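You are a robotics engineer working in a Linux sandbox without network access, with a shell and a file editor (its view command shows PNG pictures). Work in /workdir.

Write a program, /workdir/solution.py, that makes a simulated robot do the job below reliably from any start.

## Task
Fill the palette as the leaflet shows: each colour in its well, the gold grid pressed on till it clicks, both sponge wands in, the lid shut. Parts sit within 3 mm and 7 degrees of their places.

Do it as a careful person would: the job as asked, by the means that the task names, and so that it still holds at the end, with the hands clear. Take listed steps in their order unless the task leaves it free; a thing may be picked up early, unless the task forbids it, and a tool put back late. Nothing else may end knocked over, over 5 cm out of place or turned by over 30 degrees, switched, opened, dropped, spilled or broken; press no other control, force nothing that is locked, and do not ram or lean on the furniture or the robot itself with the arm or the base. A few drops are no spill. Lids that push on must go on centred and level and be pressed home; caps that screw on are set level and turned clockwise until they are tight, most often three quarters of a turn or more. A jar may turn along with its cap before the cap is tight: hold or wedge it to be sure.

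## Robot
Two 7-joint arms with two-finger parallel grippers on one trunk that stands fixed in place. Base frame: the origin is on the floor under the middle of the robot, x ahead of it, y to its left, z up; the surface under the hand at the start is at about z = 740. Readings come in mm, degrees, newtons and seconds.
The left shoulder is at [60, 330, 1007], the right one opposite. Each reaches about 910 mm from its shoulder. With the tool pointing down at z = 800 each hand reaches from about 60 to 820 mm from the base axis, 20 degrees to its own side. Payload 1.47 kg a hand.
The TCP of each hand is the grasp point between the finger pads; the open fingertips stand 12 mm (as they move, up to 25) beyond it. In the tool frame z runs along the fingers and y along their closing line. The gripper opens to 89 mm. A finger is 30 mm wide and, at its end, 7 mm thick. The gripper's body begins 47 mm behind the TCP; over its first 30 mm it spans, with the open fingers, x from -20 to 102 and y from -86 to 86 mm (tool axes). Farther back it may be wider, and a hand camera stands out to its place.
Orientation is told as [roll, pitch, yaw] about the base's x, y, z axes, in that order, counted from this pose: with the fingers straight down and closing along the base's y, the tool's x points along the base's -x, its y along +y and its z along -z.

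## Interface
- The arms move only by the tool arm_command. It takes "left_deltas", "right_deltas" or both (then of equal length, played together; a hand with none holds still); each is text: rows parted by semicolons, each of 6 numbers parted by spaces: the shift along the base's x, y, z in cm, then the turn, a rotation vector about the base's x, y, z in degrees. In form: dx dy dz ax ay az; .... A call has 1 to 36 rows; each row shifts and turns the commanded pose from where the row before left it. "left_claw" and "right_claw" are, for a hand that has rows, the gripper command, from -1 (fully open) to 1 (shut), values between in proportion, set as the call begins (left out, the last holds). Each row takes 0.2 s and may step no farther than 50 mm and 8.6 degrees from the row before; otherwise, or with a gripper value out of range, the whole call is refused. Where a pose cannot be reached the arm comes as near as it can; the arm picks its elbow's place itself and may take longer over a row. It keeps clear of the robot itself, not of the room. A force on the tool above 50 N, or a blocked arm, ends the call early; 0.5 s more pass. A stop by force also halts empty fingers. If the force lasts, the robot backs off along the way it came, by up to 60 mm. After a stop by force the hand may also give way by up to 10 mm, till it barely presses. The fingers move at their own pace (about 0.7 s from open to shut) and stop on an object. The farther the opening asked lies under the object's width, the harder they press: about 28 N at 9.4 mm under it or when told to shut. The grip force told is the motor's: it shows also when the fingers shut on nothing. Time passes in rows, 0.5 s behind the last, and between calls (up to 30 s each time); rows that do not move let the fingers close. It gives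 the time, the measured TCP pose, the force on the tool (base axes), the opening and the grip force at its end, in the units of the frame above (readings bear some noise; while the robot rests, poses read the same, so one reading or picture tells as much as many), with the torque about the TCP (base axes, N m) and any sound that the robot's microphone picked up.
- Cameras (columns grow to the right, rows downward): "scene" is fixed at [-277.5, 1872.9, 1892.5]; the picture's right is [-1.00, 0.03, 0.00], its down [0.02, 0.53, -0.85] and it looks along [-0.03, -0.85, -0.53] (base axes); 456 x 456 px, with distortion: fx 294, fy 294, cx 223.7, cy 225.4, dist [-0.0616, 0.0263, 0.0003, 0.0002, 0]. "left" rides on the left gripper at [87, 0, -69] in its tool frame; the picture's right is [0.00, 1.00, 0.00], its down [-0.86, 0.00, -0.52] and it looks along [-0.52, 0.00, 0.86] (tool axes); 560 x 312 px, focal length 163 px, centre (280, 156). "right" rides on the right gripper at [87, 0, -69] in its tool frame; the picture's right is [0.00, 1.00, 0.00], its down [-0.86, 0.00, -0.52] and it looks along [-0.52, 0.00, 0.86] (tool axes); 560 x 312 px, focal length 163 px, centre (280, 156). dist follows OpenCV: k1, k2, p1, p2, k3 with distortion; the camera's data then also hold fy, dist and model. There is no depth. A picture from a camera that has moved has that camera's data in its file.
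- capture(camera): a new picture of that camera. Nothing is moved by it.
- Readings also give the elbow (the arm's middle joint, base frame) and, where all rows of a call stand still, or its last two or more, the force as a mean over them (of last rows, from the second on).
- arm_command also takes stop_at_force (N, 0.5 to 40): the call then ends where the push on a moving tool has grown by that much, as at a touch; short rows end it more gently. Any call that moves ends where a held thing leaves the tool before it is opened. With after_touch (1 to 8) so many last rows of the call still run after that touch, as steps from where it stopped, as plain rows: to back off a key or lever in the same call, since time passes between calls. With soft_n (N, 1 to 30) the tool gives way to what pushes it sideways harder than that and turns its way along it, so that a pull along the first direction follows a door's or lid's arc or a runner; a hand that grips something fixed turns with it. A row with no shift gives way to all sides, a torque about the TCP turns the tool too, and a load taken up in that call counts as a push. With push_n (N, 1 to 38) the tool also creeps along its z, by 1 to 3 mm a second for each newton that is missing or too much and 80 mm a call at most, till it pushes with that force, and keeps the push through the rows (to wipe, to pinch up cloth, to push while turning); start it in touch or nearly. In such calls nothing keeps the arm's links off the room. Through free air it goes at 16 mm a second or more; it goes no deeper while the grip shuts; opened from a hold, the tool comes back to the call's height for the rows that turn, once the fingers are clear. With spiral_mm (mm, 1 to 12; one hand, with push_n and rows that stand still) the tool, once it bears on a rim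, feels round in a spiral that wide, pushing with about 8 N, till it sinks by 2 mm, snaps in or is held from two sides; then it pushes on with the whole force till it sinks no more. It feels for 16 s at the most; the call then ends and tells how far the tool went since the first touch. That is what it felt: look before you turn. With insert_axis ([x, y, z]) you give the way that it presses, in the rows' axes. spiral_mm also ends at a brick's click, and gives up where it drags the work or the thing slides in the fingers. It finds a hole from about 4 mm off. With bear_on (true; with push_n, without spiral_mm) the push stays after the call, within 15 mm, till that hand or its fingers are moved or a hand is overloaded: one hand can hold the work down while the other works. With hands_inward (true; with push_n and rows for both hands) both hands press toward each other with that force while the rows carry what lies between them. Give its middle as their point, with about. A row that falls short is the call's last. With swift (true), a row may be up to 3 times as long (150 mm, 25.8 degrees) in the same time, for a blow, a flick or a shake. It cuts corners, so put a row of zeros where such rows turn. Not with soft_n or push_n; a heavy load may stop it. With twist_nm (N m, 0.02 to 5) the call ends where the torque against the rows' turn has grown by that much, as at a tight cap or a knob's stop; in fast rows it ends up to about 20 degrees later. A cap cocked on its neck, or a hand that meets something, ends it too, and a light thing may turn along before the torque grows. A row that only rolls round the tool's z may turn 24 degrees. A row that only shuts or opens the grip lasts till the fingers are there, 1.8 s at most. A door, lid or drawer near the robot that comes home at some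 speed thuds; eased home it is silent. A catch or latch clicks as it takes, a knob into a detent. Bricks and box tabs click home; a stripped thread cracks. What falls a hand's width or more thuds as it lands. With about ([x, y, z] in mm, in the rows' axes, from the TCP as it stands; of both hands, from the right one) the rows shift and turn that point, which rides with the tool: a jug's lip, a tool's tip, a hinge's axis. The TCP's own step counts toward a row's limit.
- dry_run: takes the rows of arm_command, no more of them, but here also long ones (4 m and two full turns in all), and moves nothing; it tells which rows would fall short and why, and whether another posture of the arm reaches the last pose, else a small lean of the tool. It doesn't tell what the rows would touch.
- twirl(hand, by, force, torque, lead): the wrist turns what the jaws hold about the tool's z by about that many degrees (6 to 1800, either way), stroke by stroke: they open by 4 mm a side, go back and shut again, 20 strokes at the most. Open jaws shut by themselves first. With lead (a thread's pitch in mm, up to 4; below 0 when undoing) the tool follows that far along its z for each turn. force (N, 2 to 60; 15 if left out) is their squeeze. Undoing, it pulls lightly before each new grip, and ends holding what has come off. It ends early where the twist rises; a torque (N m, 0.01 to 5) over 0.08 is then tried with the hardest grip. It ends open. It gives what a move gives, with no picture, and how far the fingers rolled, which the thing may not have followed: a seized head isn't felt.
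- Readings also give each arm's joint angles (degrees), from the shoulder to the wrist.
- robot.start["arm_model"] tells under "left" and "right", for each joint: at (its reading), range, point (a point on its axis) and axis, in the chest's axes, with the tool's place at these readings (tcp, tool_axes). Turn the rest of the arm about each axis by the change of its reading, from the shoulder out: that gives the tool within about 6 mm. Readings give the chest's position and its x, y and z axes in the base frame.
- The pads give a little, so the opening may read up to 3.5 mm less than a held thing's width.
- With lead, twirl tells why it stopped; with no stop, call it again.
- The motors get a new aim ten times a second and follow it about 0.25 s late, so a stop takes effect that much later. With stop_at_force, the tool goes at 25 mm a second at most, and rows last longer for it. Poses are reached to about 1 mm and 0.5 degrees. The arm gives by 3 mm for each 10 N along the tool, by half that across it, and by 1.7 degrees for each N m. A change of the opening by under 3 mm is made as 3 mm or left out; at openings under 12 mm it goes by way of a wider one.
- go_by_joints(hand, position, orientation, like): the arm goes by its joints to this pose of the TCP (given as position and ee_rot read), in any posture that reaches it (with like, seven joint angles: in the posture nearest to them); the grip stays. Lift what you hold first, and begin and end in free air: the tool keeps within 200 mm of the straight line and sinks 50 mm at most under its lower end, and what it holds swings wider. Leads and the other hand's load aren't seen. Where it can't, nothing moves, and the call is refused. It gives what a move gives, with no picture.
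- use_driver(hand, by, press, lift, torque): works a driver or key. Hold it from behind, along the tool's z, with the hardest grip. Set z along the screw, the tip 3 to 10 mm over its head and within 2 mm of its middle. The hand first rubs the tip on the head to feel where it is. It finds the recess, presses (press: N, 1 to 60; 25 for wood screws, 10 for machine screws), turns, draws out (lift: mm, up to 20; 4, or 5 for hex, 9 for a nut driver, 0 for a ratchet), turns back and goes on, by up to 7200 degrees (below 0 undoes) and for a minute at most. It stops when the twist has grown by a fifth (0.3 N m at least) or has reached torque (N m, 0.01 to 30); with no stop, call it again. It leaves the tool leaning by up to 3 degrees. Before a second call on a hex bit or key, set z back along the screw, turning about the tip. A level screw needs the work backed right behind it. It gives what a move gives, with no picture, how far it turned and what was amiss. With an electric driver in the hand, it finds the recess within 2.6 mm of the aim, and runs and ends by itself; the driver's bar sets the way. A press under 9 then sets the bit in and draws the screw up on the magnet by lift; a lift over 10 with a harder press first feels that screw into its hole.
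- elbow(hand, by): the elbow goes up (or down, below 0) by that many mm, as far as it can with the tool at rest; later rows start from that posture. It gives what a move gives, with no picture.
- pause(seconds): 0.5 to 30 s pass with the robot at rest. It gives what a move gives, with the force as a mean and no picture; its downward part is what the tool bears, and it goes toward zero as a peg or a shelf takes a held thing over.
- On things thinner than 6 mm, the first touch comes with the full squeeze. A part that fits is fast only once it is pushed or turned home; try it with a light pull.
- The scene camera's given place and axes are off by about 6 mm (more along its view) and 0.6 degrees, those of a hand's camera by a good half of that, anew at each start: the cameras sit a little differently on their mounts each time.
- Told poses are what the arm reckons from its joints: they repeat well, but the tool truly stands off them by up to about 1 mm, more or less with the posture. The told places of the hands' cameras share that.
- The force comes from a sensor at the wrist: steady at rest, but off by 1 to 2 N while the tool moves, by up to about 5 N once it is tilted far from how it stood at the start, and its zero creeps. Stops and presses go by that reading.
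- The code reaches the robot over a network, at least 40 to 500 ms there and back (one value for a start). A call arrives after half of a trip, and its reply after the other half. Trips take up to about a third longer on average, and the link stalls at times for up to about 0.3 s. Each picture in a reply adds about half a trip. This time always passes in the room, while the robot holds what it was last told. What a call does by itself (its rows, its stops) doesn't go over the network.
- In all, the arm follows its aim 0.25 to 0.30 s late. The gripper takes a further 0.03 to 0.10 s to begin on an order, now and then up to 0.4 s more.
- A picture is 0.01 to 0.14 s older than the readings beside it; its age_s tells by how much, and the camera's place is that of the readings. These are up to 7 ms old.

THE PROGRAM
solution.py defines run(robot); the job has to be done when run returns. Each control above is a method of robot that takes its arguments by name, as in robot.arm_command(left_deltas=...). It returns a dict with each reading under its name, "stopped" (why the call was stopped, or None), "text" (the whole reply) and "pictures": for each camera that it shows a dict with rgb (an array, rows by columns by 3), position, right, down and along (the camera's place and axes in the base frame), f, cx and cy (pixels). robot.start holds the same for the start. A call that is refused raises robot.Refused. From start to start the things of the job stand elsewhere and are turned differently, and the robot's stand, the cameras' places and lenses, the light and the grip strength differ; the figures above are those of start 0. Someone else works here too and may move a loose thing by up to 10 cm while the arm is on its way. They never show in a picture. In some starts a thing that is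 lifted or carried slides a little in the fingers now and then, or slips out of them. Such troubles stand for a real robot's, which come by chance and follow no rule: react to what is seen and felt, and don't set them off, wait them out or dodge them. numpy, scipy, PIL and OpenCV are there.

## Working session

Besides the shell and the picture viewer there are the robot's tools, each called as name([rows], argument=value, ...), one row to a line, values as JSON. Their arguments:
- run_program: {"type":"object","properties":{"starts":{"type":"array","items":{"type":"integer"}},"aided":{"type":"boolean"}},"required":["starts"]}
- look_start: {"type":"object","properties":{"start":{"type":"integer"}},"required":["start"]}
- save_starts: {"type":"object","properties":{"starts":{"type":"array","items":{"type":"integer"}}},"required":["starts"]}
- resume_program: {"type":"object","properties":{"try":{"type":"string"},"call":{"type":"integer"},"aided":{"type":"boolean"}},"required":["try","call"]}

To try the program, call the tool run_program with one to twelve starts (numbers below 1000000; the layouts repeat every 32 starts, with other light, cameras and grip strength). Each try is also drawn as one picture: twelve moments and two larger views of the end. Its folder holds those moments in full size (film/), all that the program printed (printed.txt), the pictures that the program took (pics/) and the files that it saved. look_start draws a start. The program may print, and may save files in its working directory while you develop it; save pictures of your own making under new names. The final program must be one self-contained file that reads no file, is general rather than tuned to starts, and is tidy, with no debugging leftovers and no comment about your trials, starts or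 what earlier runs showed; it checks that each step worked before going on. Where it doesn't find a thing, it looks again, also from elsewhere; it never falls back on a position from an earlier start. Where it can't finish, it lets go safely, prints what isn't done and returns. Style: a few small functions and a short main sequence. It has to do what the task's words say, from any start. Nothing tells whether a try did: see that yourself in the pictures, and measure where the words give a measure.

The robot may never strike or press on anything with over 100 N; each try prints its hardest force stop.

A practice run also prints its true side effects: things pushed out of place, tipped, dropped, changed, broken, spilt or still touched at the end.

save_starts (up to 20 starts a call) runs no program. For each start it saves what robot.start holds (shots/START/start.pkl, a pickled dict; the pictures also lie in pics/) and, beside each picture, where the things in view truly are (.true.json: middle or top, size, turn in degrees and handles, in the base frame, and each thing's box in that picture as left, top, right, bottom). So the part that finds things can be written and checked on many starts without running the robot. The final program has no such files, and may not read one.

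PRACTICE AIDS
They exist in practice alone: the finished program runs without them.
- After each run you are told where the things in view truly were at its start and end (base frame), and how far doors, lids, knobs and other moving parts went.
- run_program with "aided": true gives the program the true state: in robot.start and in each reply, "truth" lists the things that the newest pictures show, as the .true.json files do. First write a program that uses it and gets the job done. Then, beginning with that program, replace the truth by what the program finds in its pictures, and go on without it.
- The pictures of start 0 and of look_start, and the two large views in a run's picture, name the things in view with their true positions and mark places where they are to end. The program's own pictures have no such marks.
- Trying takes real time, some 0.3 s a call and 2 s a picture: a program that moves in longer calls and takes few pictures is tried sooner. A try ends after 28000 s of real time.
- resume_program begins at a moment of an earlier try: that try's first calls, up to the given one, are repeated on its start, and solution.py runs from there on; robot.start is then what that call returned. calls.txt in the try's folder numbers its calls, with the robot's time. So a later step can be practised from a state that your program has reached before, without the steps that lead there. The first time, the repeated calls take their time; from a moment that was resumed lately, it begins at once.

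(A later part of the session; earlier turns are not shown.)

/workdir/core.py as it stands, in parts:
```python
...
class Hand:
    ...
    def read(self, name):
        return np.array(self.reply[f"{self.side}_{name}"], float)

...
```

```bash
cd /workdir && sed -n 831,1230p core.py
```

```text
    def goal(self, case, back=0.0):
        x, y, z, yaw = self.home
        return np.array([*at(case, x - back, y, z), case[3] + yaw])

    def is_near(self, place, other, distance, angle):
        turned = abs(wrap(place[3] - other[3], self.symmetry))
        return np.linalg.norm(place[:2] - other[:2]) < distance and turned < angle

    def at_home(self, case):
        goal = self.goal(case)
        return self.is_near(self.place, goal, self.leeway, 7) and abs(self.place[2] - goal[2]) < 4.5

    def fills(self, opening):
        """Whether fingers that were told to squeeze have the part between them."""
        return self.least_width < opening < self.width + 2.5

    def load(self, grip):
        """The held part as a block in the tool's axes, once these are turned by the yaw given with it."""
        corners = np.array(list(itertools.product(*self.spans))) @ turn(0, grip.tilt, 0) @ DOWN
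        corners += turn(0, 0, self.twists[0]) @ grip.anchor
        return self.twists[0], np.stack([corners.min(0), corners.max(0)], 1).reshape(1, 6)

    def seen_held(self, view, anchor):
        """Where a view shows the held part in the tool's axes. None if it has slid far."""
        return anchor


class Pan(Part):
    symmetry, twists, seat_twists = 90, (0, 90, 180, 270), (0,)
    squeeze, width, release = 20.0, 28.0, 32.0
    found_at, seat_play, leeway = TABLE + PAN_HEIGHT, 3.0, 4.0
    STEEP = 60

    def __init__(self, colour, well):
        super().__init__(f"{colour} pan", (*well, 4, 0))
        self.colour = colour

    @property
    def spans(self):
        return (-14, 14), (-14, 14), (-28 if self.lie == UPRIGHT else -PAN_HEIGHT, 0)

    @property
    def approach(self):
        return 38.0 if self.lie == ASKEW else 44.0

    def grips(self):
        if self.lie == UPRIGHT:
            return [Grip(at_fingertips(self.width, 12.0), twist, cost=twist / 6) for twist in (0, 180)]
        steep = [Grip(at_fingertips(self.width, 6.8, self.STEEP, 5.0), twist, self.STEEP) for twist in self.twists]
        plain = [Grip(at_fingertips(self.width, 6.0 if tilt else 5.8, tilt), twist + skew, tilt,
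                      cost=abs(tilt) + 2 * abs(skew))
                 for tilt in (0, 15, -15, 25, -25, 35, -35, 45) for skew in (0, 12, -12) for twist in self.twists]
        return plain + steep * (self.lie == FACE_DOWN)

    def seen_in(self, view, case, height):
        """The pan's place in a view. Where the camera is dazzled by its face, that is the place already known."""
        found = list(find_pans(view, case, [self.colour], height).values())
        return found or [self.place] * (self.place is not None and view.dazzled_at(mesh(self.place, 10, 10, 2)))

    def seen_held(self, view, anchor):
        shift = colour_ends(view, view.tcp + view.tool @ (anchor + (13, 0, 0)), view.tool[:, 0], 8)
        return None if shift is None or abs(shift) > 2.8 else anchor + (shift - np.clip(shift / 2, -0.6, 0.6), 0, 0)

    def search(self, views, near, allowed):
        marks = [likeness(view, self.colour) for view in views]
        return self.found(sweep(views, marks, near, allowed, oblong_pattern(13.5, 13.5), 23, range(0, 90, 6), 0.25))

    def search_upset(self, views, near, allowed, tall):
        """Looks for the pan's grey back, and then for its colour on an upright face."""
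        marks = [greyness(view.tone) for view in views]
        if self.found(sweep(views, marks, near, allowed, oblong_pattern(14, 14), 23, range(0, 90, 6), 0.1), FACE_DOWN):
            return True
        for view in views:
            view.blank(tall)
        marks = [likeness(view, self.colour) for view in views]
        return self.found(find_upright(views, marks, near, allowed), UPRIGHT)


class Grid(Part):
    """Held by a crossing of its bars, with a finger in each of two openings that meet there."""
    spans, symmetry, twists, seat_twists = ((-61, 61), (-61, 61), (-8, 0)), 90, (45, 135, 225, 315), (45, 135, 225, 315)
    approach, squeeze, width, release = 46.7, 32.0, 40.7, 46.7
    found_at, seat_play, leeway = TABLE + 8, 2.0, 4.5
    centred_axes = [0, 1]

    def grips(self):
        crossing = at_fingertips(self.width, 5.3)
        return [Grip(crossing + (0, side, 0), twist) for side in (-26.9, 26.9) for twist in self.twists]

    def seen_in(self, view, case, height):
        place = find_grid([view], case, height)
        return [] if place is None else [place]

    def search(self, views, near, allowed):
        marks = [likeness(view, "gold") for view in views]
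        place = sweep(views, marks, near, allowed, grid_pattern, 110, range(0, 90, 3), 0.2, 4)
        return place is not None and self.found(fit_edges(views, place, GRID_EDGES, GOLDNESS, level=False))


class Wand(Part):
    spans, symmetry, twists, seat_twists = ((-44, 44), (-4, 4), (-4.5, 4)), 180, (0, 180), (0, 180)
    squeeze, width, release = 0.0, 5.8, 10.0
    found_at, seat_play, leeway = TABLE + 15, 12.0, 3.5

    @property
    def approach(self):
        return 16.0 if self.lie == ASKEW else 28.0

    def grips(self):
        leans = [(0, roll) for roll in (0, 12, -12, 24, -24, 34, -34)] + [(tilt, 0) for tilt in (20, -20, 35, -35)]
        return [Grip(at_fingertips(self.width, depth + 3 * bool(tilt), tilt), twist, tilt, roll,
                     cost=abs(tilt) + abs(roll) + cost)
                for tilt, roll in leans for depth, cost in ((3.8, 0), (2.2, 8)) for twist in self.twists]

    def seen_in(self, view, case, height):
        return find_wands(view, case, height)

    def seen_held(self, view, anchor):
        shift = colour_ends(view, view.tcp + view.tool @ (anchor + (27.4, 0, -2.5)), view.tool[:, 0], 1.5)
        return None if shift is None or abs(shift) > 6 else anchor + (shift - np.clip(shift / 2, -0.8, 0.8), 0, 0)

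    def search(self, views, near, allowed):
        marks = [likeness(view, "handle") for view in views]
        return self.found(sweep(views, marks, near, allowed, oblong_pattern(27.4, 3), 33, range(0, 180, 4), 0.2))


# ---- The bench ----

FLOOR = [block(np.array([500, 0, TABLE, 0]), (-600, 600), (-900, 900), (-40, 0))]


class Bench:
    """What is known of the things on the bench, and the ways between them."""

    def __init__(self, hands, case):
        self.hands, self.case, self.nest = hands, case, case
        self.active, self.wanted = None, None
        self.lid = LID_OPEN
        self.leaflet = np.array([*at(case, 208, 0, -12), case[3]])
        self.pans = [Pan(colour, well) for colour, well in zip(COLOURS, WELLS)]
        self.grid = Grid("gold grid", (-0.6, 0, 9, 0))
        self.wands = [Wand("inner wand", (-70, 0, 2.5, 90), 8.3), Wand("outer wand", (-84.3, 0, 2.5, 90), 3.0)]
        self.parts = [*self.pans, self.grid, *self.wands]
        self.rest = []
        self.shunned = []
        hands["right"].arm.elbow_bound = case[1] - 270

    def tall_things(self, lid=None):
        """The lid, the leaflet, the row of bottles and the wall, as boxes."""
        hinge = np.array([*at(self.case, *HINGE), self.case[3]])
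        return [block(hinge, (-LID_LENGTH - 3, 4), (-64, 64), (-2, 5), turn(0, self.lid if lid is None else lid, 0)),
                block(self.leaflet, (-6, 100), (-330, 330), (0, 320), turn(0, 27, 0)),
                block(self.case, (-215, 115), (345, 560), (-12, 82)),
                block(self.case, (-400, 500), (-500, -415), (-12, 900))]

    def rest_boxes(self):
        return [block(wand, (-44, 44), (-18, 18), (-15, 3)) for wand in self.rest]

    def low_things(self, but=None):
        """The case in its nest, the wands' rest and the parts, as boxes."""
        spans = [((-109, 84), (-85, 85), (-12, -6)), ((-104, 72), (-70, 70), (-12, 0)), ((-95, -61), (-61, 61), (0, 8))]
        on_rest = isinstance(but, Wand) and but.place is not None and but.place[2] > TABLE + 12
        return ([block(self.case, *span) for span in spans] + ([] if on_rest else self.rest_boxes())
                + [block(part.place, *part.spans) for part in self.parts if part is not but and part.place is not None])

    def heard(self, sound):
        return any(sound in hand.sounds for hand in self.hands.values())

    def all_things(self):
        return FLOOR + self.tall_things() + self.low_things()

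    def pose(self, x, y, height, yaw, lean=(0.0, 0.0)):
        """A pose given in the case's axes, at a height over the bench."""
        return make_pose([*at(self.case, x, y)[:2], TABLE + height], self.case[3] + yaw, lean)

    def detours(self, start, goal):
        """Ways from a pose to another, the shortest first: straight, round the case, over the lid."""
        spots = [start[:3], goal[:3]] + [at(self.case, x, y) for x in (-130, -40, 120) for y in (-190, 0, 190)]
        ways = [[goal]]
        for height in (max(start[2], goal[2]), TABLE + 140, TABLE + 235):
            ends = [make_pose([*pose[:2], max(height, pose[2])], pose[3], pose[4:]) for pose in (start, goal)]
            ways.append([*ends, goal])
            for spot in spots:
                first, last = (make_pose([*spot[:2], height], pose[3], pose[4:]) for pose in (start, goal))
                ways += [[ends[0], *middle, ends[1], goal] for middle in ([first], [last], [first, last])]
        for side in (-170, 170):
            first, last = (pose + (0, self.case[1] + side - pose[1], 0, 0, 0, 0) for pose in (start, goal))
            ways += [[first, goal], [last, goal], [first, last, goal]]
        return sorted(ways, key=lambda way: sum(np.linalg.norm(step[:3]) + abs(step[3]) + 10 * step.any()
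                                                for step in np.diff([start, *way], axis=0)))

    def way(self, hand, goal, opening=None):
        """The rows of a way to a pose that keeps clear of things and within the arm's reach, or None."""
        boxes, ends = self.all_things(), np.array([hand.aim, goal])
        room, slack = hand.room(ends, boxes, opening) - 1.5, min(8.0, posture(hand.side, hand.aim)[1] - 2)
        ways = self.detours(hand.aim, goal) if gaps(goal, hand.blocks(opening), self.tall_things())[0] > 0 else []
        for margin, stride in ((12.0, 30.0 if hand.load else 45.0), (2.5, 15.0)):
            for way in ways:
                poses = along([hand.aim, *way], 15)
                needed = np.min(room + 0.2 * np.linalg.norm(poses[:, None, :3] - ends[:, :3], axis=-1), 1)
                if (within_reach(hand.side, poses[1:], slack).all()
                        and np.all(hand.room(poses, boxes, opening) > np.minimum(needed, margin))):
                    return along([hand.aim, *way], stride)
        return None

    def fly(self, hand, goal, opening=None):
        """Takes a hand to a pose, and minds its elbow on the way."""
        poses = self.way(hand, for_arm(hand.side, goal), opening)
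        if poses is None:
            raise Trouble(f"no clear way for the {hand.side} hand")
        while len(poses):
            if hand.good_for(poses) < len(poses) and hand.room(hand.aim, self.all_things())[0] > 18:
                hand.swivel(poses)
            count = max(hand.good_for(poses), 3)
            hand.follow(poses[:count], opening, 48.0)
            poses = poses[count:]

    def park(self, hand):
        spot = np.array([340, 480 if hand.side == "left" else self.case[1] - 260, TABLE + 280])
        self.fly(hand, make_pose(spot, middle_yaw(hand.side, spot) + (-100 if hand.side == "left" else 100)))

    def travel(self, hand, goal, opening=None):
        """Takes a hand to a pose, with the other one out of its way."""
        if hand is not self.active:
            self.park(self.hands["left" if hand.side == "right" else "right"])
            self.active = hand
        self.fly(hand, goal, opening)

    def sightings(self, part, view, height):
        """The places in a view that may be this part's, being no other part's."""
        taken = [other.place for other in self.parts if other is not part and other.place is not None
                 and type(other) is type(part)]
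        return [place for place in part.seen_in(view, self.case, height)
                if all(np.linalg.norm(place[:2] - other[:2]) > 9 for other in taken)]

    def locate(self, part, views):
        """Takes a part to lie flat where the most views show it so. Tells whether any does."""
        seen = [(view.eye, place) for view in views for place in self.sightings(part, view, part.found_at)]
        groups = [[ray for ray in seen if np.linalg.norm(ray[1][:2] - place[:2]) < 22] for _, place in seen]
        if groups:
            _, part.place = min(max(groups, key=len), key=lambda ray: np.linalg.norm(ray[1][:3] - ray[0]))
            part.lie = FLAT
        return bool(groups)

    def stops_round(self, point):
        """Poses from which the working hand's camera sees a point from four sides."""
        hand, stops = self.active, []
        for yaw in middle_yaw(hand.side, point) + np.array([-135, -45, 45, 135]):
            poses = np.array([make_pose(at(np.array([*point[:2], TABLE + height, yaw]), ahead), yaw)
                              for height in (100, 150, 200, 250) for ahead in (0, -60, 60)])
            good = within_reach(hand.side, poses) & (hand.room(poses, self.all_things(), OPEN) > 12)
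            stops += [(hand.side, pose) for pose in poses[good][:1]]
        return stops

    def pale_things(self):
        """What may be taken for a pan's back: the cream pan, the wands' rest and the bench in the grid's openings."""
        cream, grid = self.pans[0].place, self.grid.place
        return ([(cream, 22)] * (cream is not None) + [(np.mean(self.rest or [0 * self.case], 0), 14)]
                + [(at(grid, *well), 9) for well in WELLS if grid is not None])

    def vacant(self, lookalikes, points):
        """Which points are on the bench, before the leaflet and off the lookalikes (places, each with a radius)."""
        apart = [np.linalg.norm(points[..., :2] - place[:2], axis=-1) > radius for place, radius in lookalikes]
        return np.all([on_bench(self.case, points), in_local(self.leaflet, points)[..., 0] < -13, *apart], 0)

    def note_pans(self, view):
        """Takes note of loose pans that a view shows somewhere new."""
        loose = {pan.colour: pan for pan in self.pans if not pan.seated and pan.place is not None and pan.lie == FLAT}
        for colour, place in find_pans(view, self.case, list(loose)).items():
            if all(np.linalg.norm(place[:2] - pan.place[:2]) > 12 for pan in loose.values()):
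                loose[colour].place = place

    def remeasure(self, views):
        """Follows the case within the play that it has in its nest: by its own edges, or by the grid on it."""
        rise, play, *marks = (8, 2.0, GRID_EDGES, GOLDNESS) if self.grid.seated else (0, 1.3, CASE_EDGES, DARKNESS)
        middle = self.nest + (0, 0, rise, 0)
        place = fit_edges(views, middle, *marks) if views else None
        if place is not None:
            self.case = self.nest + np.clip(place - middle, -play, play)

    def workable(self, hand, part, place, grips, tall, low):
        """The grips with which a hand can work at a place, the best first, each with its cost there.

        The hand has to keep off tall things. It costs much if the wrist comes close to them,
        or if the fingers may meet low things as they creep down.
        """
        poses = np.array([[grip.pose(hand.side, place, rise) for grip in grips] for rise in (0, CLEARANCE, HOVER)])
        blocks = hand_blocks(part.approach)
        span, slack, crook, _ = posture(hand.side, poses)
        clear = np.min([gaps(row, blocks, boxes) for row, boxes in zip(poses, (tall, tall + low, tall + low))], 0)
        room = np.min([clear, gaps(poses[0], blocks, tall + low), *wrist_gaps(hand.side, poses, tall)], 0)
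        possible = within_reach(hand.side, poses).all(0) & (clear > 2.5) & (gaps(poses[0], blocks, FLOOR) > 0.2)
        crossing = poses[0, :, 1] * (-1 if hand.side == "left" else 1)
        costs = (np.interp(room, (-20, 2.4, 2.5, 10), (600, 160, 22, 0)) + 0.5 * np.maximum(25 - slack.min(0), 0)
                 + np.maximum(span.max(0) - 625, 0) + 5 * np.maximum(15 - crook.min(0), 0)
                 + 0.4 * np.maximum(crossing - 150, 0))
        for side, pose in self.shunned:
            costs += 80 * (side == hand.side) * (np.abs(poses[2] - pose).max(1) < 20)
        options = [(cost + grip.cost, grip) for cost, grip, good in zip(costs, grips, possible) if good]
        return sorted(options, key=lambda option: option[0])

    def sequels(self, hand, part, place, grip):
        """How a part taken with a grip can be set down where it is wanted, as (cost, grip, place).

        That is in its home; or, for a pan that lies face down, on its edge on the same spot.
        """
        if part.lie == FACE_DOWN:
            grips = [grip._replace(tilt=grip.tilt - 90)] * (grip.tilt == Pan.STEEP)
            goal, low = np.array([*place[:2], TABLE + 14, place[3]]), self.low_things(part)
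        else:
            grips = [Grip(grip.anchor, twist) for twist in part.seat_twists if not grip.tilt]
            goal, low = part.goal(self.case), []
        options = self.workable(hand, part, goal, grips, self.tall_things(LID_OPEN), low) if grips else []
        yaw = grip.pose(hand.side, place)[3]
        return [(cost + abs(put.pose(hand.side, goal)[3] - yaw) / 12, put, goal) for cost, put in options if cost < 160]

    def hidden(self, part):
        """Whether a part lies so close behind the open lid that no good grip gets at it."""
        x, y, _ = in_local(self.case, part.place)
        if x < HINGE[0] or abs(y) > 110:
            return False
        things = self.tall_things(LID_OPEN), self.low_things(part)
        return not any(cost < 32 for hand in self.hands.values()
                       for cost, _ in self.workable(hand, part, part.place, part.grips(), *things))

    def caged(self, part):
        """Whether a part lies in or under the loose grid."""
        if part is self.grid or self.grid.seated or self.grid.place is None:
            return False
        x, y, z = in_local(self.grid.place, part.place)
        return max(abs(x), abs(y)) < 55 and z < 4.5

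    def picks(self, part, place):
        """Ways to take a part from a place, the best first, as (hand, grip, sequel's grip, sequel's place)."""
        options, things = [], (self.tall_things(), self.low_things(part))
        for hand in self.hands.values():
            for cost, grip in self.workable(hand, part, place, part.grips(), *things):
                aside = (90 + abs(grip.tilt) / 2, None, None)
                more, *sequel = min(self.sequels(hand, part, place, grip), key=lambda way: way[0], default=aside)
                options.append((cost + more + 12 * (hand is not self.active), hand, grip, *sequel))
        return [option[1:] for option in sorted(options, key=lambda option: option[0])]

    def free_spot(self, hand, part, grip):
        """A clear place on the bench where a hand can lay a part and a plain grip take it again, and the grip there."""
        long, wide = np.array(part.spans)[:2, 1] + (36 if part.lie in (FACE_DOWN, UPRIGHT) else 18)
        spots = [np.array([*at(self.case, x, y)[:2], TABLE - part.spans[2][0], self.case[3]])
                 for x in np.arange(long - 250, 65, 24) for y in range(-312, 289, 24)]
        tall, low = self.tall_things(), self.low_things(part) + self.rest_boxes()
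        space = np.array([[-long, long, -wide, wide, -50, 0]])
        room = gaps([make_pose([*spot[:2], TABLE + 2], spot[3]) for spot in spots], space, tall + low)
        middle = (hand.aim[:3] + at(self.case, -200)) / 2
        grips = [Grip(grip.anchor, twist, grip.tilt) for twist in part.twists]
        for spot in sorted(itertools.compress(spots, room > 0), key=lambda spot: np.linalg.norm(spot[:3] - middle)):
            options = self.workable(hand, part, spot + (0, 0, 4, 0), grips, tall + low, [])
            if options and any(put and not pick.cost for _, pick, put, _ in self.picks(part, spot)[:1]):
                options.sort(key=lambda pair: pair[0] + abs(pair[1].pose(hand.side, spot)[3] - hand.aim[3]) / 12)
                for _, put in options:
                    if self.way(hand, put.pose(hand.side, spot, HOVER)) is not None:
                        return put, spot
        raise Trouble(f"no free spot for the {part.name}")


# ---- The steps of the job ----

OVER_CASE = ("right", (25, 0, 90, 0))
LEFT_STOPS = (-110, 190, 200, 20), (20, 170, 220, 180), (-90, 180, 150, 100), (-20, 170, 120, 10)
RIGHT_STOPS = ((-90, -20, 210, -260), (40, -100, 220, -180), (-110, -60, 170, -100), (-20, -190, 200, -20),
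               (-130, 0, 110, -10, (0, 15)), (0, 0, 90, 0))
STOPS = [("left", stop) for stop in LEFT_STOPS] + [("right", stop) for stop in RIGHT_STOPS]


def find_case(robot, hands):
    views = [hand.view_of(robot.start) for hand in hands.values()]
    right = hands["right"]
    for change in ((0, 70, 0, -30, 0, 0), (80, 0, 0, 30, 0, 0), (-120, 0, 0, 20, 0, 0), (0, 0, -40, -50, 0, 0)):
        case = spot_case(views)
        if case is not None:
            return case
        right.follow([right.aim + change])
        views.append(right.look())
    raise Stuck("the palette is not to be found")


def tour(bench, stops):
    """The views from those stops (a side, and a pose or its terms in the case's axes) that the hands can get to."""
    views = []
    for side, stop in stops:
        try:
            bench.travel(bench.hands[side], bench.pose(*stop) if isinstance(stop, tuple) else stop, OPEN)
            views.append(bench.hands[side].look())
        except Trouble as trouble:
            print(trouble)
    return views


def survey(bench):
    """Looks the bench over from all sides, calibrates the cameras and finds the things."""
    views = []
    for side, hand in bench.hands.items():
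        own = tour(bench, [stop for stop in STOPS if stop[0] == side])
```

```bash
cd /workdir && sed -n 1231,1600p core.py
```

```text
        hand.mount = calibrate(own, [find_pans(view, bench.case) for view in own])
        views += own
    case = spot_case(views)
    case = None if case is None else fit_edges(views[-6:], case, CASE_EDGES, DARKNESS)
    if case is None:
        raise Trouble("the palette can't be measured")
    bench.case, bench.nest, bench.leaflet = case, case, find_leaflet(views, case)
    for part in bench.parts:
        bench.locate(part, views)
    bench.rest = [wand.place for wand in bench.wands if wand.place is not None]
    return True


def look_for(bench, part):
    """Looks for a part from all round where it was lost, then from all over the bench, each time a little elsewhere."""
    near = bench.case if part.lost_at is None else part.lost_at
    near = at(np.array([*near[:3], 100 * part.searches]), 90 * (part.searches > 0))
    part.searches += 1
    views = tour(bench, bench.stops_round(near))
    twins = [(wand.place, 9) for wand in bench.wands if part in bench.wands and wand.place is not None]
    if views and part.search(views, near, partial(bench.vacant, twins)):
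        return
    if bench.locate(part, tour(bench, STOPS)):
        return
    allowed = partial(bench.vacant, bench.pale_things())
    if not (views and part in bench.pans and part.search_upset(views, near, allowed, bench.tall_things())):
        raise Trouble(f"the {part.name} is not to be found")


def sight(bench, hand, part, distance, angle):
    """Where the hand's camera shows a part, if that is within a distance and an angle of its place. Else None."""
    view, place = hand.look(), part.place
    bench.note_pans(view)
    for seen in bench.sightings(part, view, place[2]):
        if part.is_near(seen, place, distance, angle):
            return np.array([*seen[:3], place[3] + wrap(seen[3] - place[3], part.symmetry)])
    return None


def reach_down(hand, part, grip, place):
    """Lowers the open fingers round a part. Where it lies on the bench, they feel that and take their depth from it."""
    low = grip.pose(hand.side, place)
    spare = gaps(low, hand_blocks(part.approach), FLOOR)[0]
    low[2] -= 2 * (part.lie == ASKEW)
    grounded = spare < 4 and part.lie != ASKEW
    hand.follow([grip.pose(hand.side, place, CLEARANCE)], stride=12.0)
    if hand.touch(low - (0, 0, grounded * (spare + 5), 0, 0, 0), 4.0):
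        above = hand.pose()[2] - low[2]
        if above > (3 if part.lie == FLAT else 7):
            raise Trouble(f"the fingers can't get down to the {part.name}")
        low[2] += above + (spare if grounded and above < 3 - spare else 0.7)
    hand.settle(low)


def take(bench, part):
    """Picks a part up. Gives the hand, and the grip and the place to go on with (None if it has to be laid aside)."""
    for hand, grip, put, goal in bench.picks(part, part.place):
        hover = grip.pose(hand.side, part.place, HOVER)
        if bench.way(hand, hover, part.approach) is not None:
            break
    else:
        raise Trouble(f"there is no way to grip the {part.name}")
    bench.shunned.append((hand.side, hover))
    bench.travel(hand, hover, part.approach)
    place = sight(bench, hand, part, 7.0, 10.0) if part.lie == FLAT else part.place
    if place is None and part.lost_at is None:
        raise Trouble(f"the {part.name} is not where it was")
    if place is None:
        place, part.lie = part.place, ASKEW
    reach_down(hand, part, grip, place)
    if not part.fills(hand.grip(part.squeeze)):
        raise Trouble(f"the fingers missed the {part.name}")
    anchor = (place[:3] - hand.read("position")) @ hand.tool()
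    anchor[part.centred_axes] = grip.anchor[part.centred_axes]
    hand.load, part.place, part.lost_at = (part, grip._replace(anchor=anchor)), None, None
    hand.follow([grip.pose(hand.side, place, HOVER)], stride=12.0)
    return hand, put and put._replace(anchor=anchor), goal


def release(hand, grip, place):
    """Lets the held part go at a place and draws the hand back."""
    part, hand.load = hand.load[0], None
    part.place, part.lie = place, FLAT if part.lie == ASKEW else part.lie
    hand.grip(part.release)
    hand.follow([hand.aim + grip.pose(hand.side, place, HOVER) - grip.pose(hand.side, place)], stride=12.0)


def set_down(bench, hand, grip, spot):
    bench.fly(hand, grip.pose(hand.side, spot, HOVER))
    hand.touch(grip.pose(hand.side, spot, -5.0))
    release(hand, grip, spot)


def tip_over(bench, hand, pan):
    """Pushes the pan that the hand has just stood on its edge over onto its back."""
    middle = np.array([*pan.place[:2], TABLE + 20 + tip_of(0), hand.aim[3]])
    start, end = (make_pose(at(middle, x), middle[3]) for x in (38, 4))
    bench.fly(hand, start + (0, 0, HOVER, 0, 0, 0), 0.0)
    if not hand.touch(for_arm(hand.side, start)):
        hand.play(between(hand.aim, hand.aim + end - start, 2.0), stop_at_force=4.0)
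    hand.draw_back(HOVER)
    pan.lose(pan.place)


def lay_aside(bench, hand):
    """Lays the held part on a clear spot of the bench, from where it can be taken anew."""
    part = hand.load[0]
    set_down(bench, hand, *bench.free_spot(hand, *hand.load))
    if part.lie == UPRIGHT:
        tip_over(bench, hand, part)


def lower_home(bench, hand, part, grip):
    """Lowers the held part into its home, and feels round for that if the part bears on something first.

    The height at which the grid bears tells whether it is on the hinge or on the tray; it is then set off that.
    """
    back = 0.0
    for step in (1.4, 1.1, 0.8, 0.0):
        goal = part.goal(bench.case, back)
        hand.settle(grip.pose(hand.side, goal, CLEARANCE))
        low = grip.pose(hand.side, goal)
        hand.touch(make_pose([*low[:2], bench.case[2] + part.lowest + tip_of(part.width)], low[3]))
        above = hand.pose()[2] - low[2]
        if part is not bench.grid or above < 4.5:
            break
        back += step if above > 9 else -step
    for feels_left in (3, 2, 1, 0):
        if hand.pose()[2] < low[2] + part.seat_play:
            return
        if feels_left:
            hand.play([hand.aim] * 3, push_n=6.0, spiral_mm=4.0)
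            hand.touch(hand.aim - (0, 0, 3, 0, 0, 0))
    raise Trouble(f"the {part.name} does not go in")


def seat(bench, hand, grip):
    """Carries the held part to its home, lets it go there and checks how it sits."""
    part = hand.load[0]
    bench.fly(hand, grip.pose(hand.side, part.goal(bench.case), HOVER))
    hand.follow([grip.pose(hand.side, part.goal(bench.case), CLEARANCE)], stride=12.0)
    view = hand.look()
    anchor = part.seen_held(view, grip.anchor)
    if anchor is None or not part.fills(hand.opening()):
        raise Trouble(f"the {part.name} has moved in the fingers")
    if part in bench.pans:
        bench.remeasure([view])
    grip = grip._replace(anchor=anchor)
    lower_home(bench, hand, part, grip)
    release(hand, grip, part.goal(bench.case))
    hand.grip(part.approach)
    if sight(bench, hand, part, part.leeway, 5.0) is None:
        raise Trouble(f"the {part.name} does not sit right")
    part.seated = True


def press(bench, x, y, height, force):
    """Presses shut fingertips on what should stand so high over the case's top. Gives how much higher it does."""
    hand = bench.hands["right"]
    low = bench.pose(x, y, CASE_TOP - TABLE + height + tip_of(0), 0)
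    bench.travel(hand, low + (0, 0, HOVER, 0, 0, 0), 0.0)
    hand.follow([low + (0, 0, 10, 0, 0, 0)], stride=12.0)
    hand.touch(low - (0, 0, 4, 0, 0, 0))
    hand.play([hand.aim] * 16, push_n=force)
    excess = hand.pose()[2] - low[2]
    hand.draw_back(HOVER)
    return excess


def lid_pose(bench, angle, behind, depth):
    """The right hand's pose with the lid's edge so deep between its fingers, and its middle so far behind the edge."""
    lean = turn(0, 0, bench.case[3]) @ (0, -20, 0)
    offset = turn(*lean) @ turn(0, 0, bench.case[3]) @ (behind, 0, tip_of(24) - depth)
    return for_arm("right", make_pose(lid_edge(bench.case, angle) + offset, bench.case[3] - 90, lean))


def astride(bench, angle, push=0, depth=12.0):
    """The pose astride the standing lid: clear of it (push 0), drawing it on (-1) or pushing it back (1)."""
    slant = 12 * np.tan(np.radians(max(angle - 70, 0)))
    return lid_pose(bench, angle, {0: -slant / 2, -1: -10, 1: 10 - slant}[push], depth)


def over_lid(bench):
    """Takes the right hand over the lid's edge and measures how far the lid stands open."""
    hand = bench.hands["right"]
    for _ in range(2):
        bench.travel(hand, astride(bench, bench.lid, 0, -30.0), 24.0)
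        angle = lid_angle(hand.look(), bench.case)
        if angle is not None and abs(angle - bench.lid) < 3:
            return hand
        bench.lid = angle or LID_OPEN + LID_UPRIGHT - bench.lid
    raise Trouble("the lid is not where it should be")


def swing_lid(bench, angle):
    """Sets the open lid upright, to get at what lies behind it, or leans it back again."""
    if abs(bench.lid - angle) < 5:
        return
    hand, push = over_lid(bench), np.sign(angle - bench.lid)
    end = min(angle, LID_OPEN - 1)
    poses = [astride(bench, bench.lid), *(astride(bench, step, push) for step in np.linspace(bench.lid, end, 5)),
             astride(bench, end), astride(bench, end, 0, -30.0)]
    hand.prepare(poses)
    bench.lid = end
    hand.follow(poses, stride=6.0)
    over_lid(bench)


def shut_lid(bench):
    """Draws the lid on till it tips, eases it down on the front finger and lets it click shut."""
    hand = bench.hands["right"]
    if bench.lid and not bench.heard("click"):
        over_lid(bench)
        drawing = [astride(bench, bench.lid), *(astride(bench, step, -1) for step in np.linspace(bench.lid, 75, 5)),
                   lid_pose(bench, 65, 10, 12), lid_pose(bench, 55, 10, 12)]
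        depths = {55: 13.4, 45: 13.4, 35: 13.4, 25: 12.4, 15: 10.4, 10: 8.4, 5: 6.4, 2: 4.4, 0: 1.4}
        easing = [lid_pose(bench, angle, 21, depth) for angle, depth in depths.items()]
        hand.prepare(drawing + easing)
        hand.follow(drawing, stride=8.0)
        bench.lid = 0.0
        hand.follow(easing, 45.0, 5.0)
        hand.follow([easing[-1] - (8, 0, 0, 0, 0, 0)], stride=2.0)
        hand.follow([hand.aim + (0, 0, 50, 0, 0, 0)])
    bench.lid = 0.0
    if not bench.heard("click"):
        press(bench, -80, 0, 11.5, 12.0)
    return bench.heard("click")


def find_again(bench, part):
    """Finds a lost part. One that is in its home stays there; a pan has to feel so too."""
    look_for(bench, part)
    seems_in = part.lie == ASKEW and part.at_home(bench.case)
    if seems_in and (part not in bench.pans or press(bench, *part.home[:3], 5.0) < 1):
        part.place, part.lie, part.seated, part.lost_at = part.goal(bench.case), FLAT, True, None


def move(bench, part, homeward=True):
    """Takes a part to its home if it can go there in one grip, else to where that is easier."""
    hidden = bench.hidden(part)
    swing_lid(bench, LID_UPRIGHT if hidden else LID_OPEN)
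    bench.wanted = part
    hand, grip, goal = take(bench, part)
    if hidden or not homeward or grip is None or part.lie in (ASKEW, UPRIGHT):
        lay_aside(bench, hand)
    elif part.lie == FACE_DOWN:
        set_down(bench, hand, grip, goal)
        tip_over(bench, hand, part)
    else:
        seat(bench, hand, grip)
    bench.wanted = None
    bench.shunned.pop()


def advance(bench, part):
    """Does the next thing that brings a part nearer to its home. Tells whether it is there.

    Whatever part has fallen, or lies close behind the lid, is seen to first.
    """
    loose = [other for other in bench.parts if not other.seated]
    lost = [other for other in loose if other.place is None and (other is part or other.lost_at is not None)]
    if lost:
        find_again(bench, lost[0])
    elif not part.seated:
        known = [other for other in loose if other.place is not None]
        first = [*(other for other in known if other.lie != FLAT), *filter(bench.hidden, known), part][0]
        if bench.caged(first):
            move(bench, bench.grid, homeward=False)
            first.lose(first.place)
        else:
            move(bench, first)
    return part.seated


def check_pans(bench):
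    """Measures the case anew, and takes any seated pan for lost that is not seen in its well."""
    for view in tour(bench, [OVER_CASE]):
        bench.remeasure([view])
        for pan in bench.pans:
            goal = pan.goal(bench.case)
            seen = pan.seen_in(view, bench.case, goal[2])
            if pan.seated and not any(pan.is_near(place, goal, pan.leeway, 7) for place in seen):
                pan.lose(goal)


def lay_grid(bench):
    """Goes on with the grid, and makes sure of the pans before each try. Tells whether it lies over them."""
    grid = bench.grid
    if grid.place is not None and grid.lie == FLAT and not grid.seated:
        check_pans(bench)
    return all(advance(bench, part) for part in (*bench.pans, grid))


def fit_grid(bench):
    """Lays the grid over the pans and presses on its middle bars till it clicks. If it doesn't, takes it off again."""
    persist(bench, lay_grid)
    for x, force in ((-19, 30.0), (19, 34.0), (-19, 38.0)):
        if not bench.heard("snap"):
            press(bench, x, 0, 9.0, force)
    if bench.heard("snap"):
        bench.remeasure(tour(bench, [OVER_CASE]))
        return True
    bench.grid.lose(bench.case)
    look_for(bench, bench.grid)
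    move(bench, bench.grid, homeward=False)
    return False


def recover(bench):
    """After a trouble, gets the hand clear and empty. A part that it does not hold has to be looked for."""
    hand, part = bench.active, bench.wanted
    if hand is None:
        return
    if hand.load:
        hand.grip(part.squeeze)
    if part is not None and not hand.holds():
        part.lose(hand.aim if part.place is None else part.place)
        hand.load, bench.wanted = None, None
        hand.grip(max(hand.opening() + 4, part.release))
    hand.draw_back(np.clip(HOVER - hand.room(hand.aim, bench.all_things())[0], 1, HOVER))
    if hand.load:
        lay_aside(bench, hand)
    bench.wanted = None


def persist(bench, step, *arguments, tries=24):
    """Repeats a step till it tells that it is done. After a trouble it recovers first."""
    troubled = False
    for _ in range(tries):
        try:
            if troubled:
                recover(bench)
            troubled = False
            if step(bench, *arguments):
                return
        except Trouble as trouble:
            print(trouble)
            troubled = True
    raise Stuck("a step failed again and again")


def withdraw(bench):
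    """Lets down what is still held, and leaves the right hand high over the palette and the left one aside."""
    hand = bench.active
    if hand.load:
        hand.touch(make_pose([*hand.aim[:2], TABLE], hand.aim[3], hand.aim[4:]))
        hand.grip(hand.load[0].release)
        hand.load = None
        hand.draw_back(HOVER)
    bench.travel(bench.hands["right"], bench.pose(10, 0, 215, 0), OPEN)
    return True


def run(robot):
    hands, bench = {side: Hand(robot, side) for side in SHOULDERS}, None
    try:
        bench = Bench(hands, find_case(robot, hands))
        persist(bench, survey, tries=2)
        for pan in bench.pans:
            persist(bench, advance, pan)
        persist(bench, fit_grid, tries=4)
        for wand in bench.wands:
            persist(bench, advance, wand)
        persist(bench, shut_lid, tries=5)
    except (Stuck, Trouble) as reason:
        left = [f"the {part.name} is not in" for part in bench.parts if not part.seated] if bench else ["no part is in"]
        print(f"Not done, as {reason}:", ", ".join([*left, "the lid is not shut."]))
    if bench and bench.active:
        with suppress(Stuck):
            persist(bench, withdraw, tries=3)
```

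```bash
cd /workdir && cp -r src src_v6 && cp core.py solution.py && cp core.py candidate_v6.py && python -c "import ast;ast.parse(open('solution.py').read());print('ok')" && grep -n "truth\|open(\|pickle\|imwrite\|\.save(" solution.py
```

```text
ok
```

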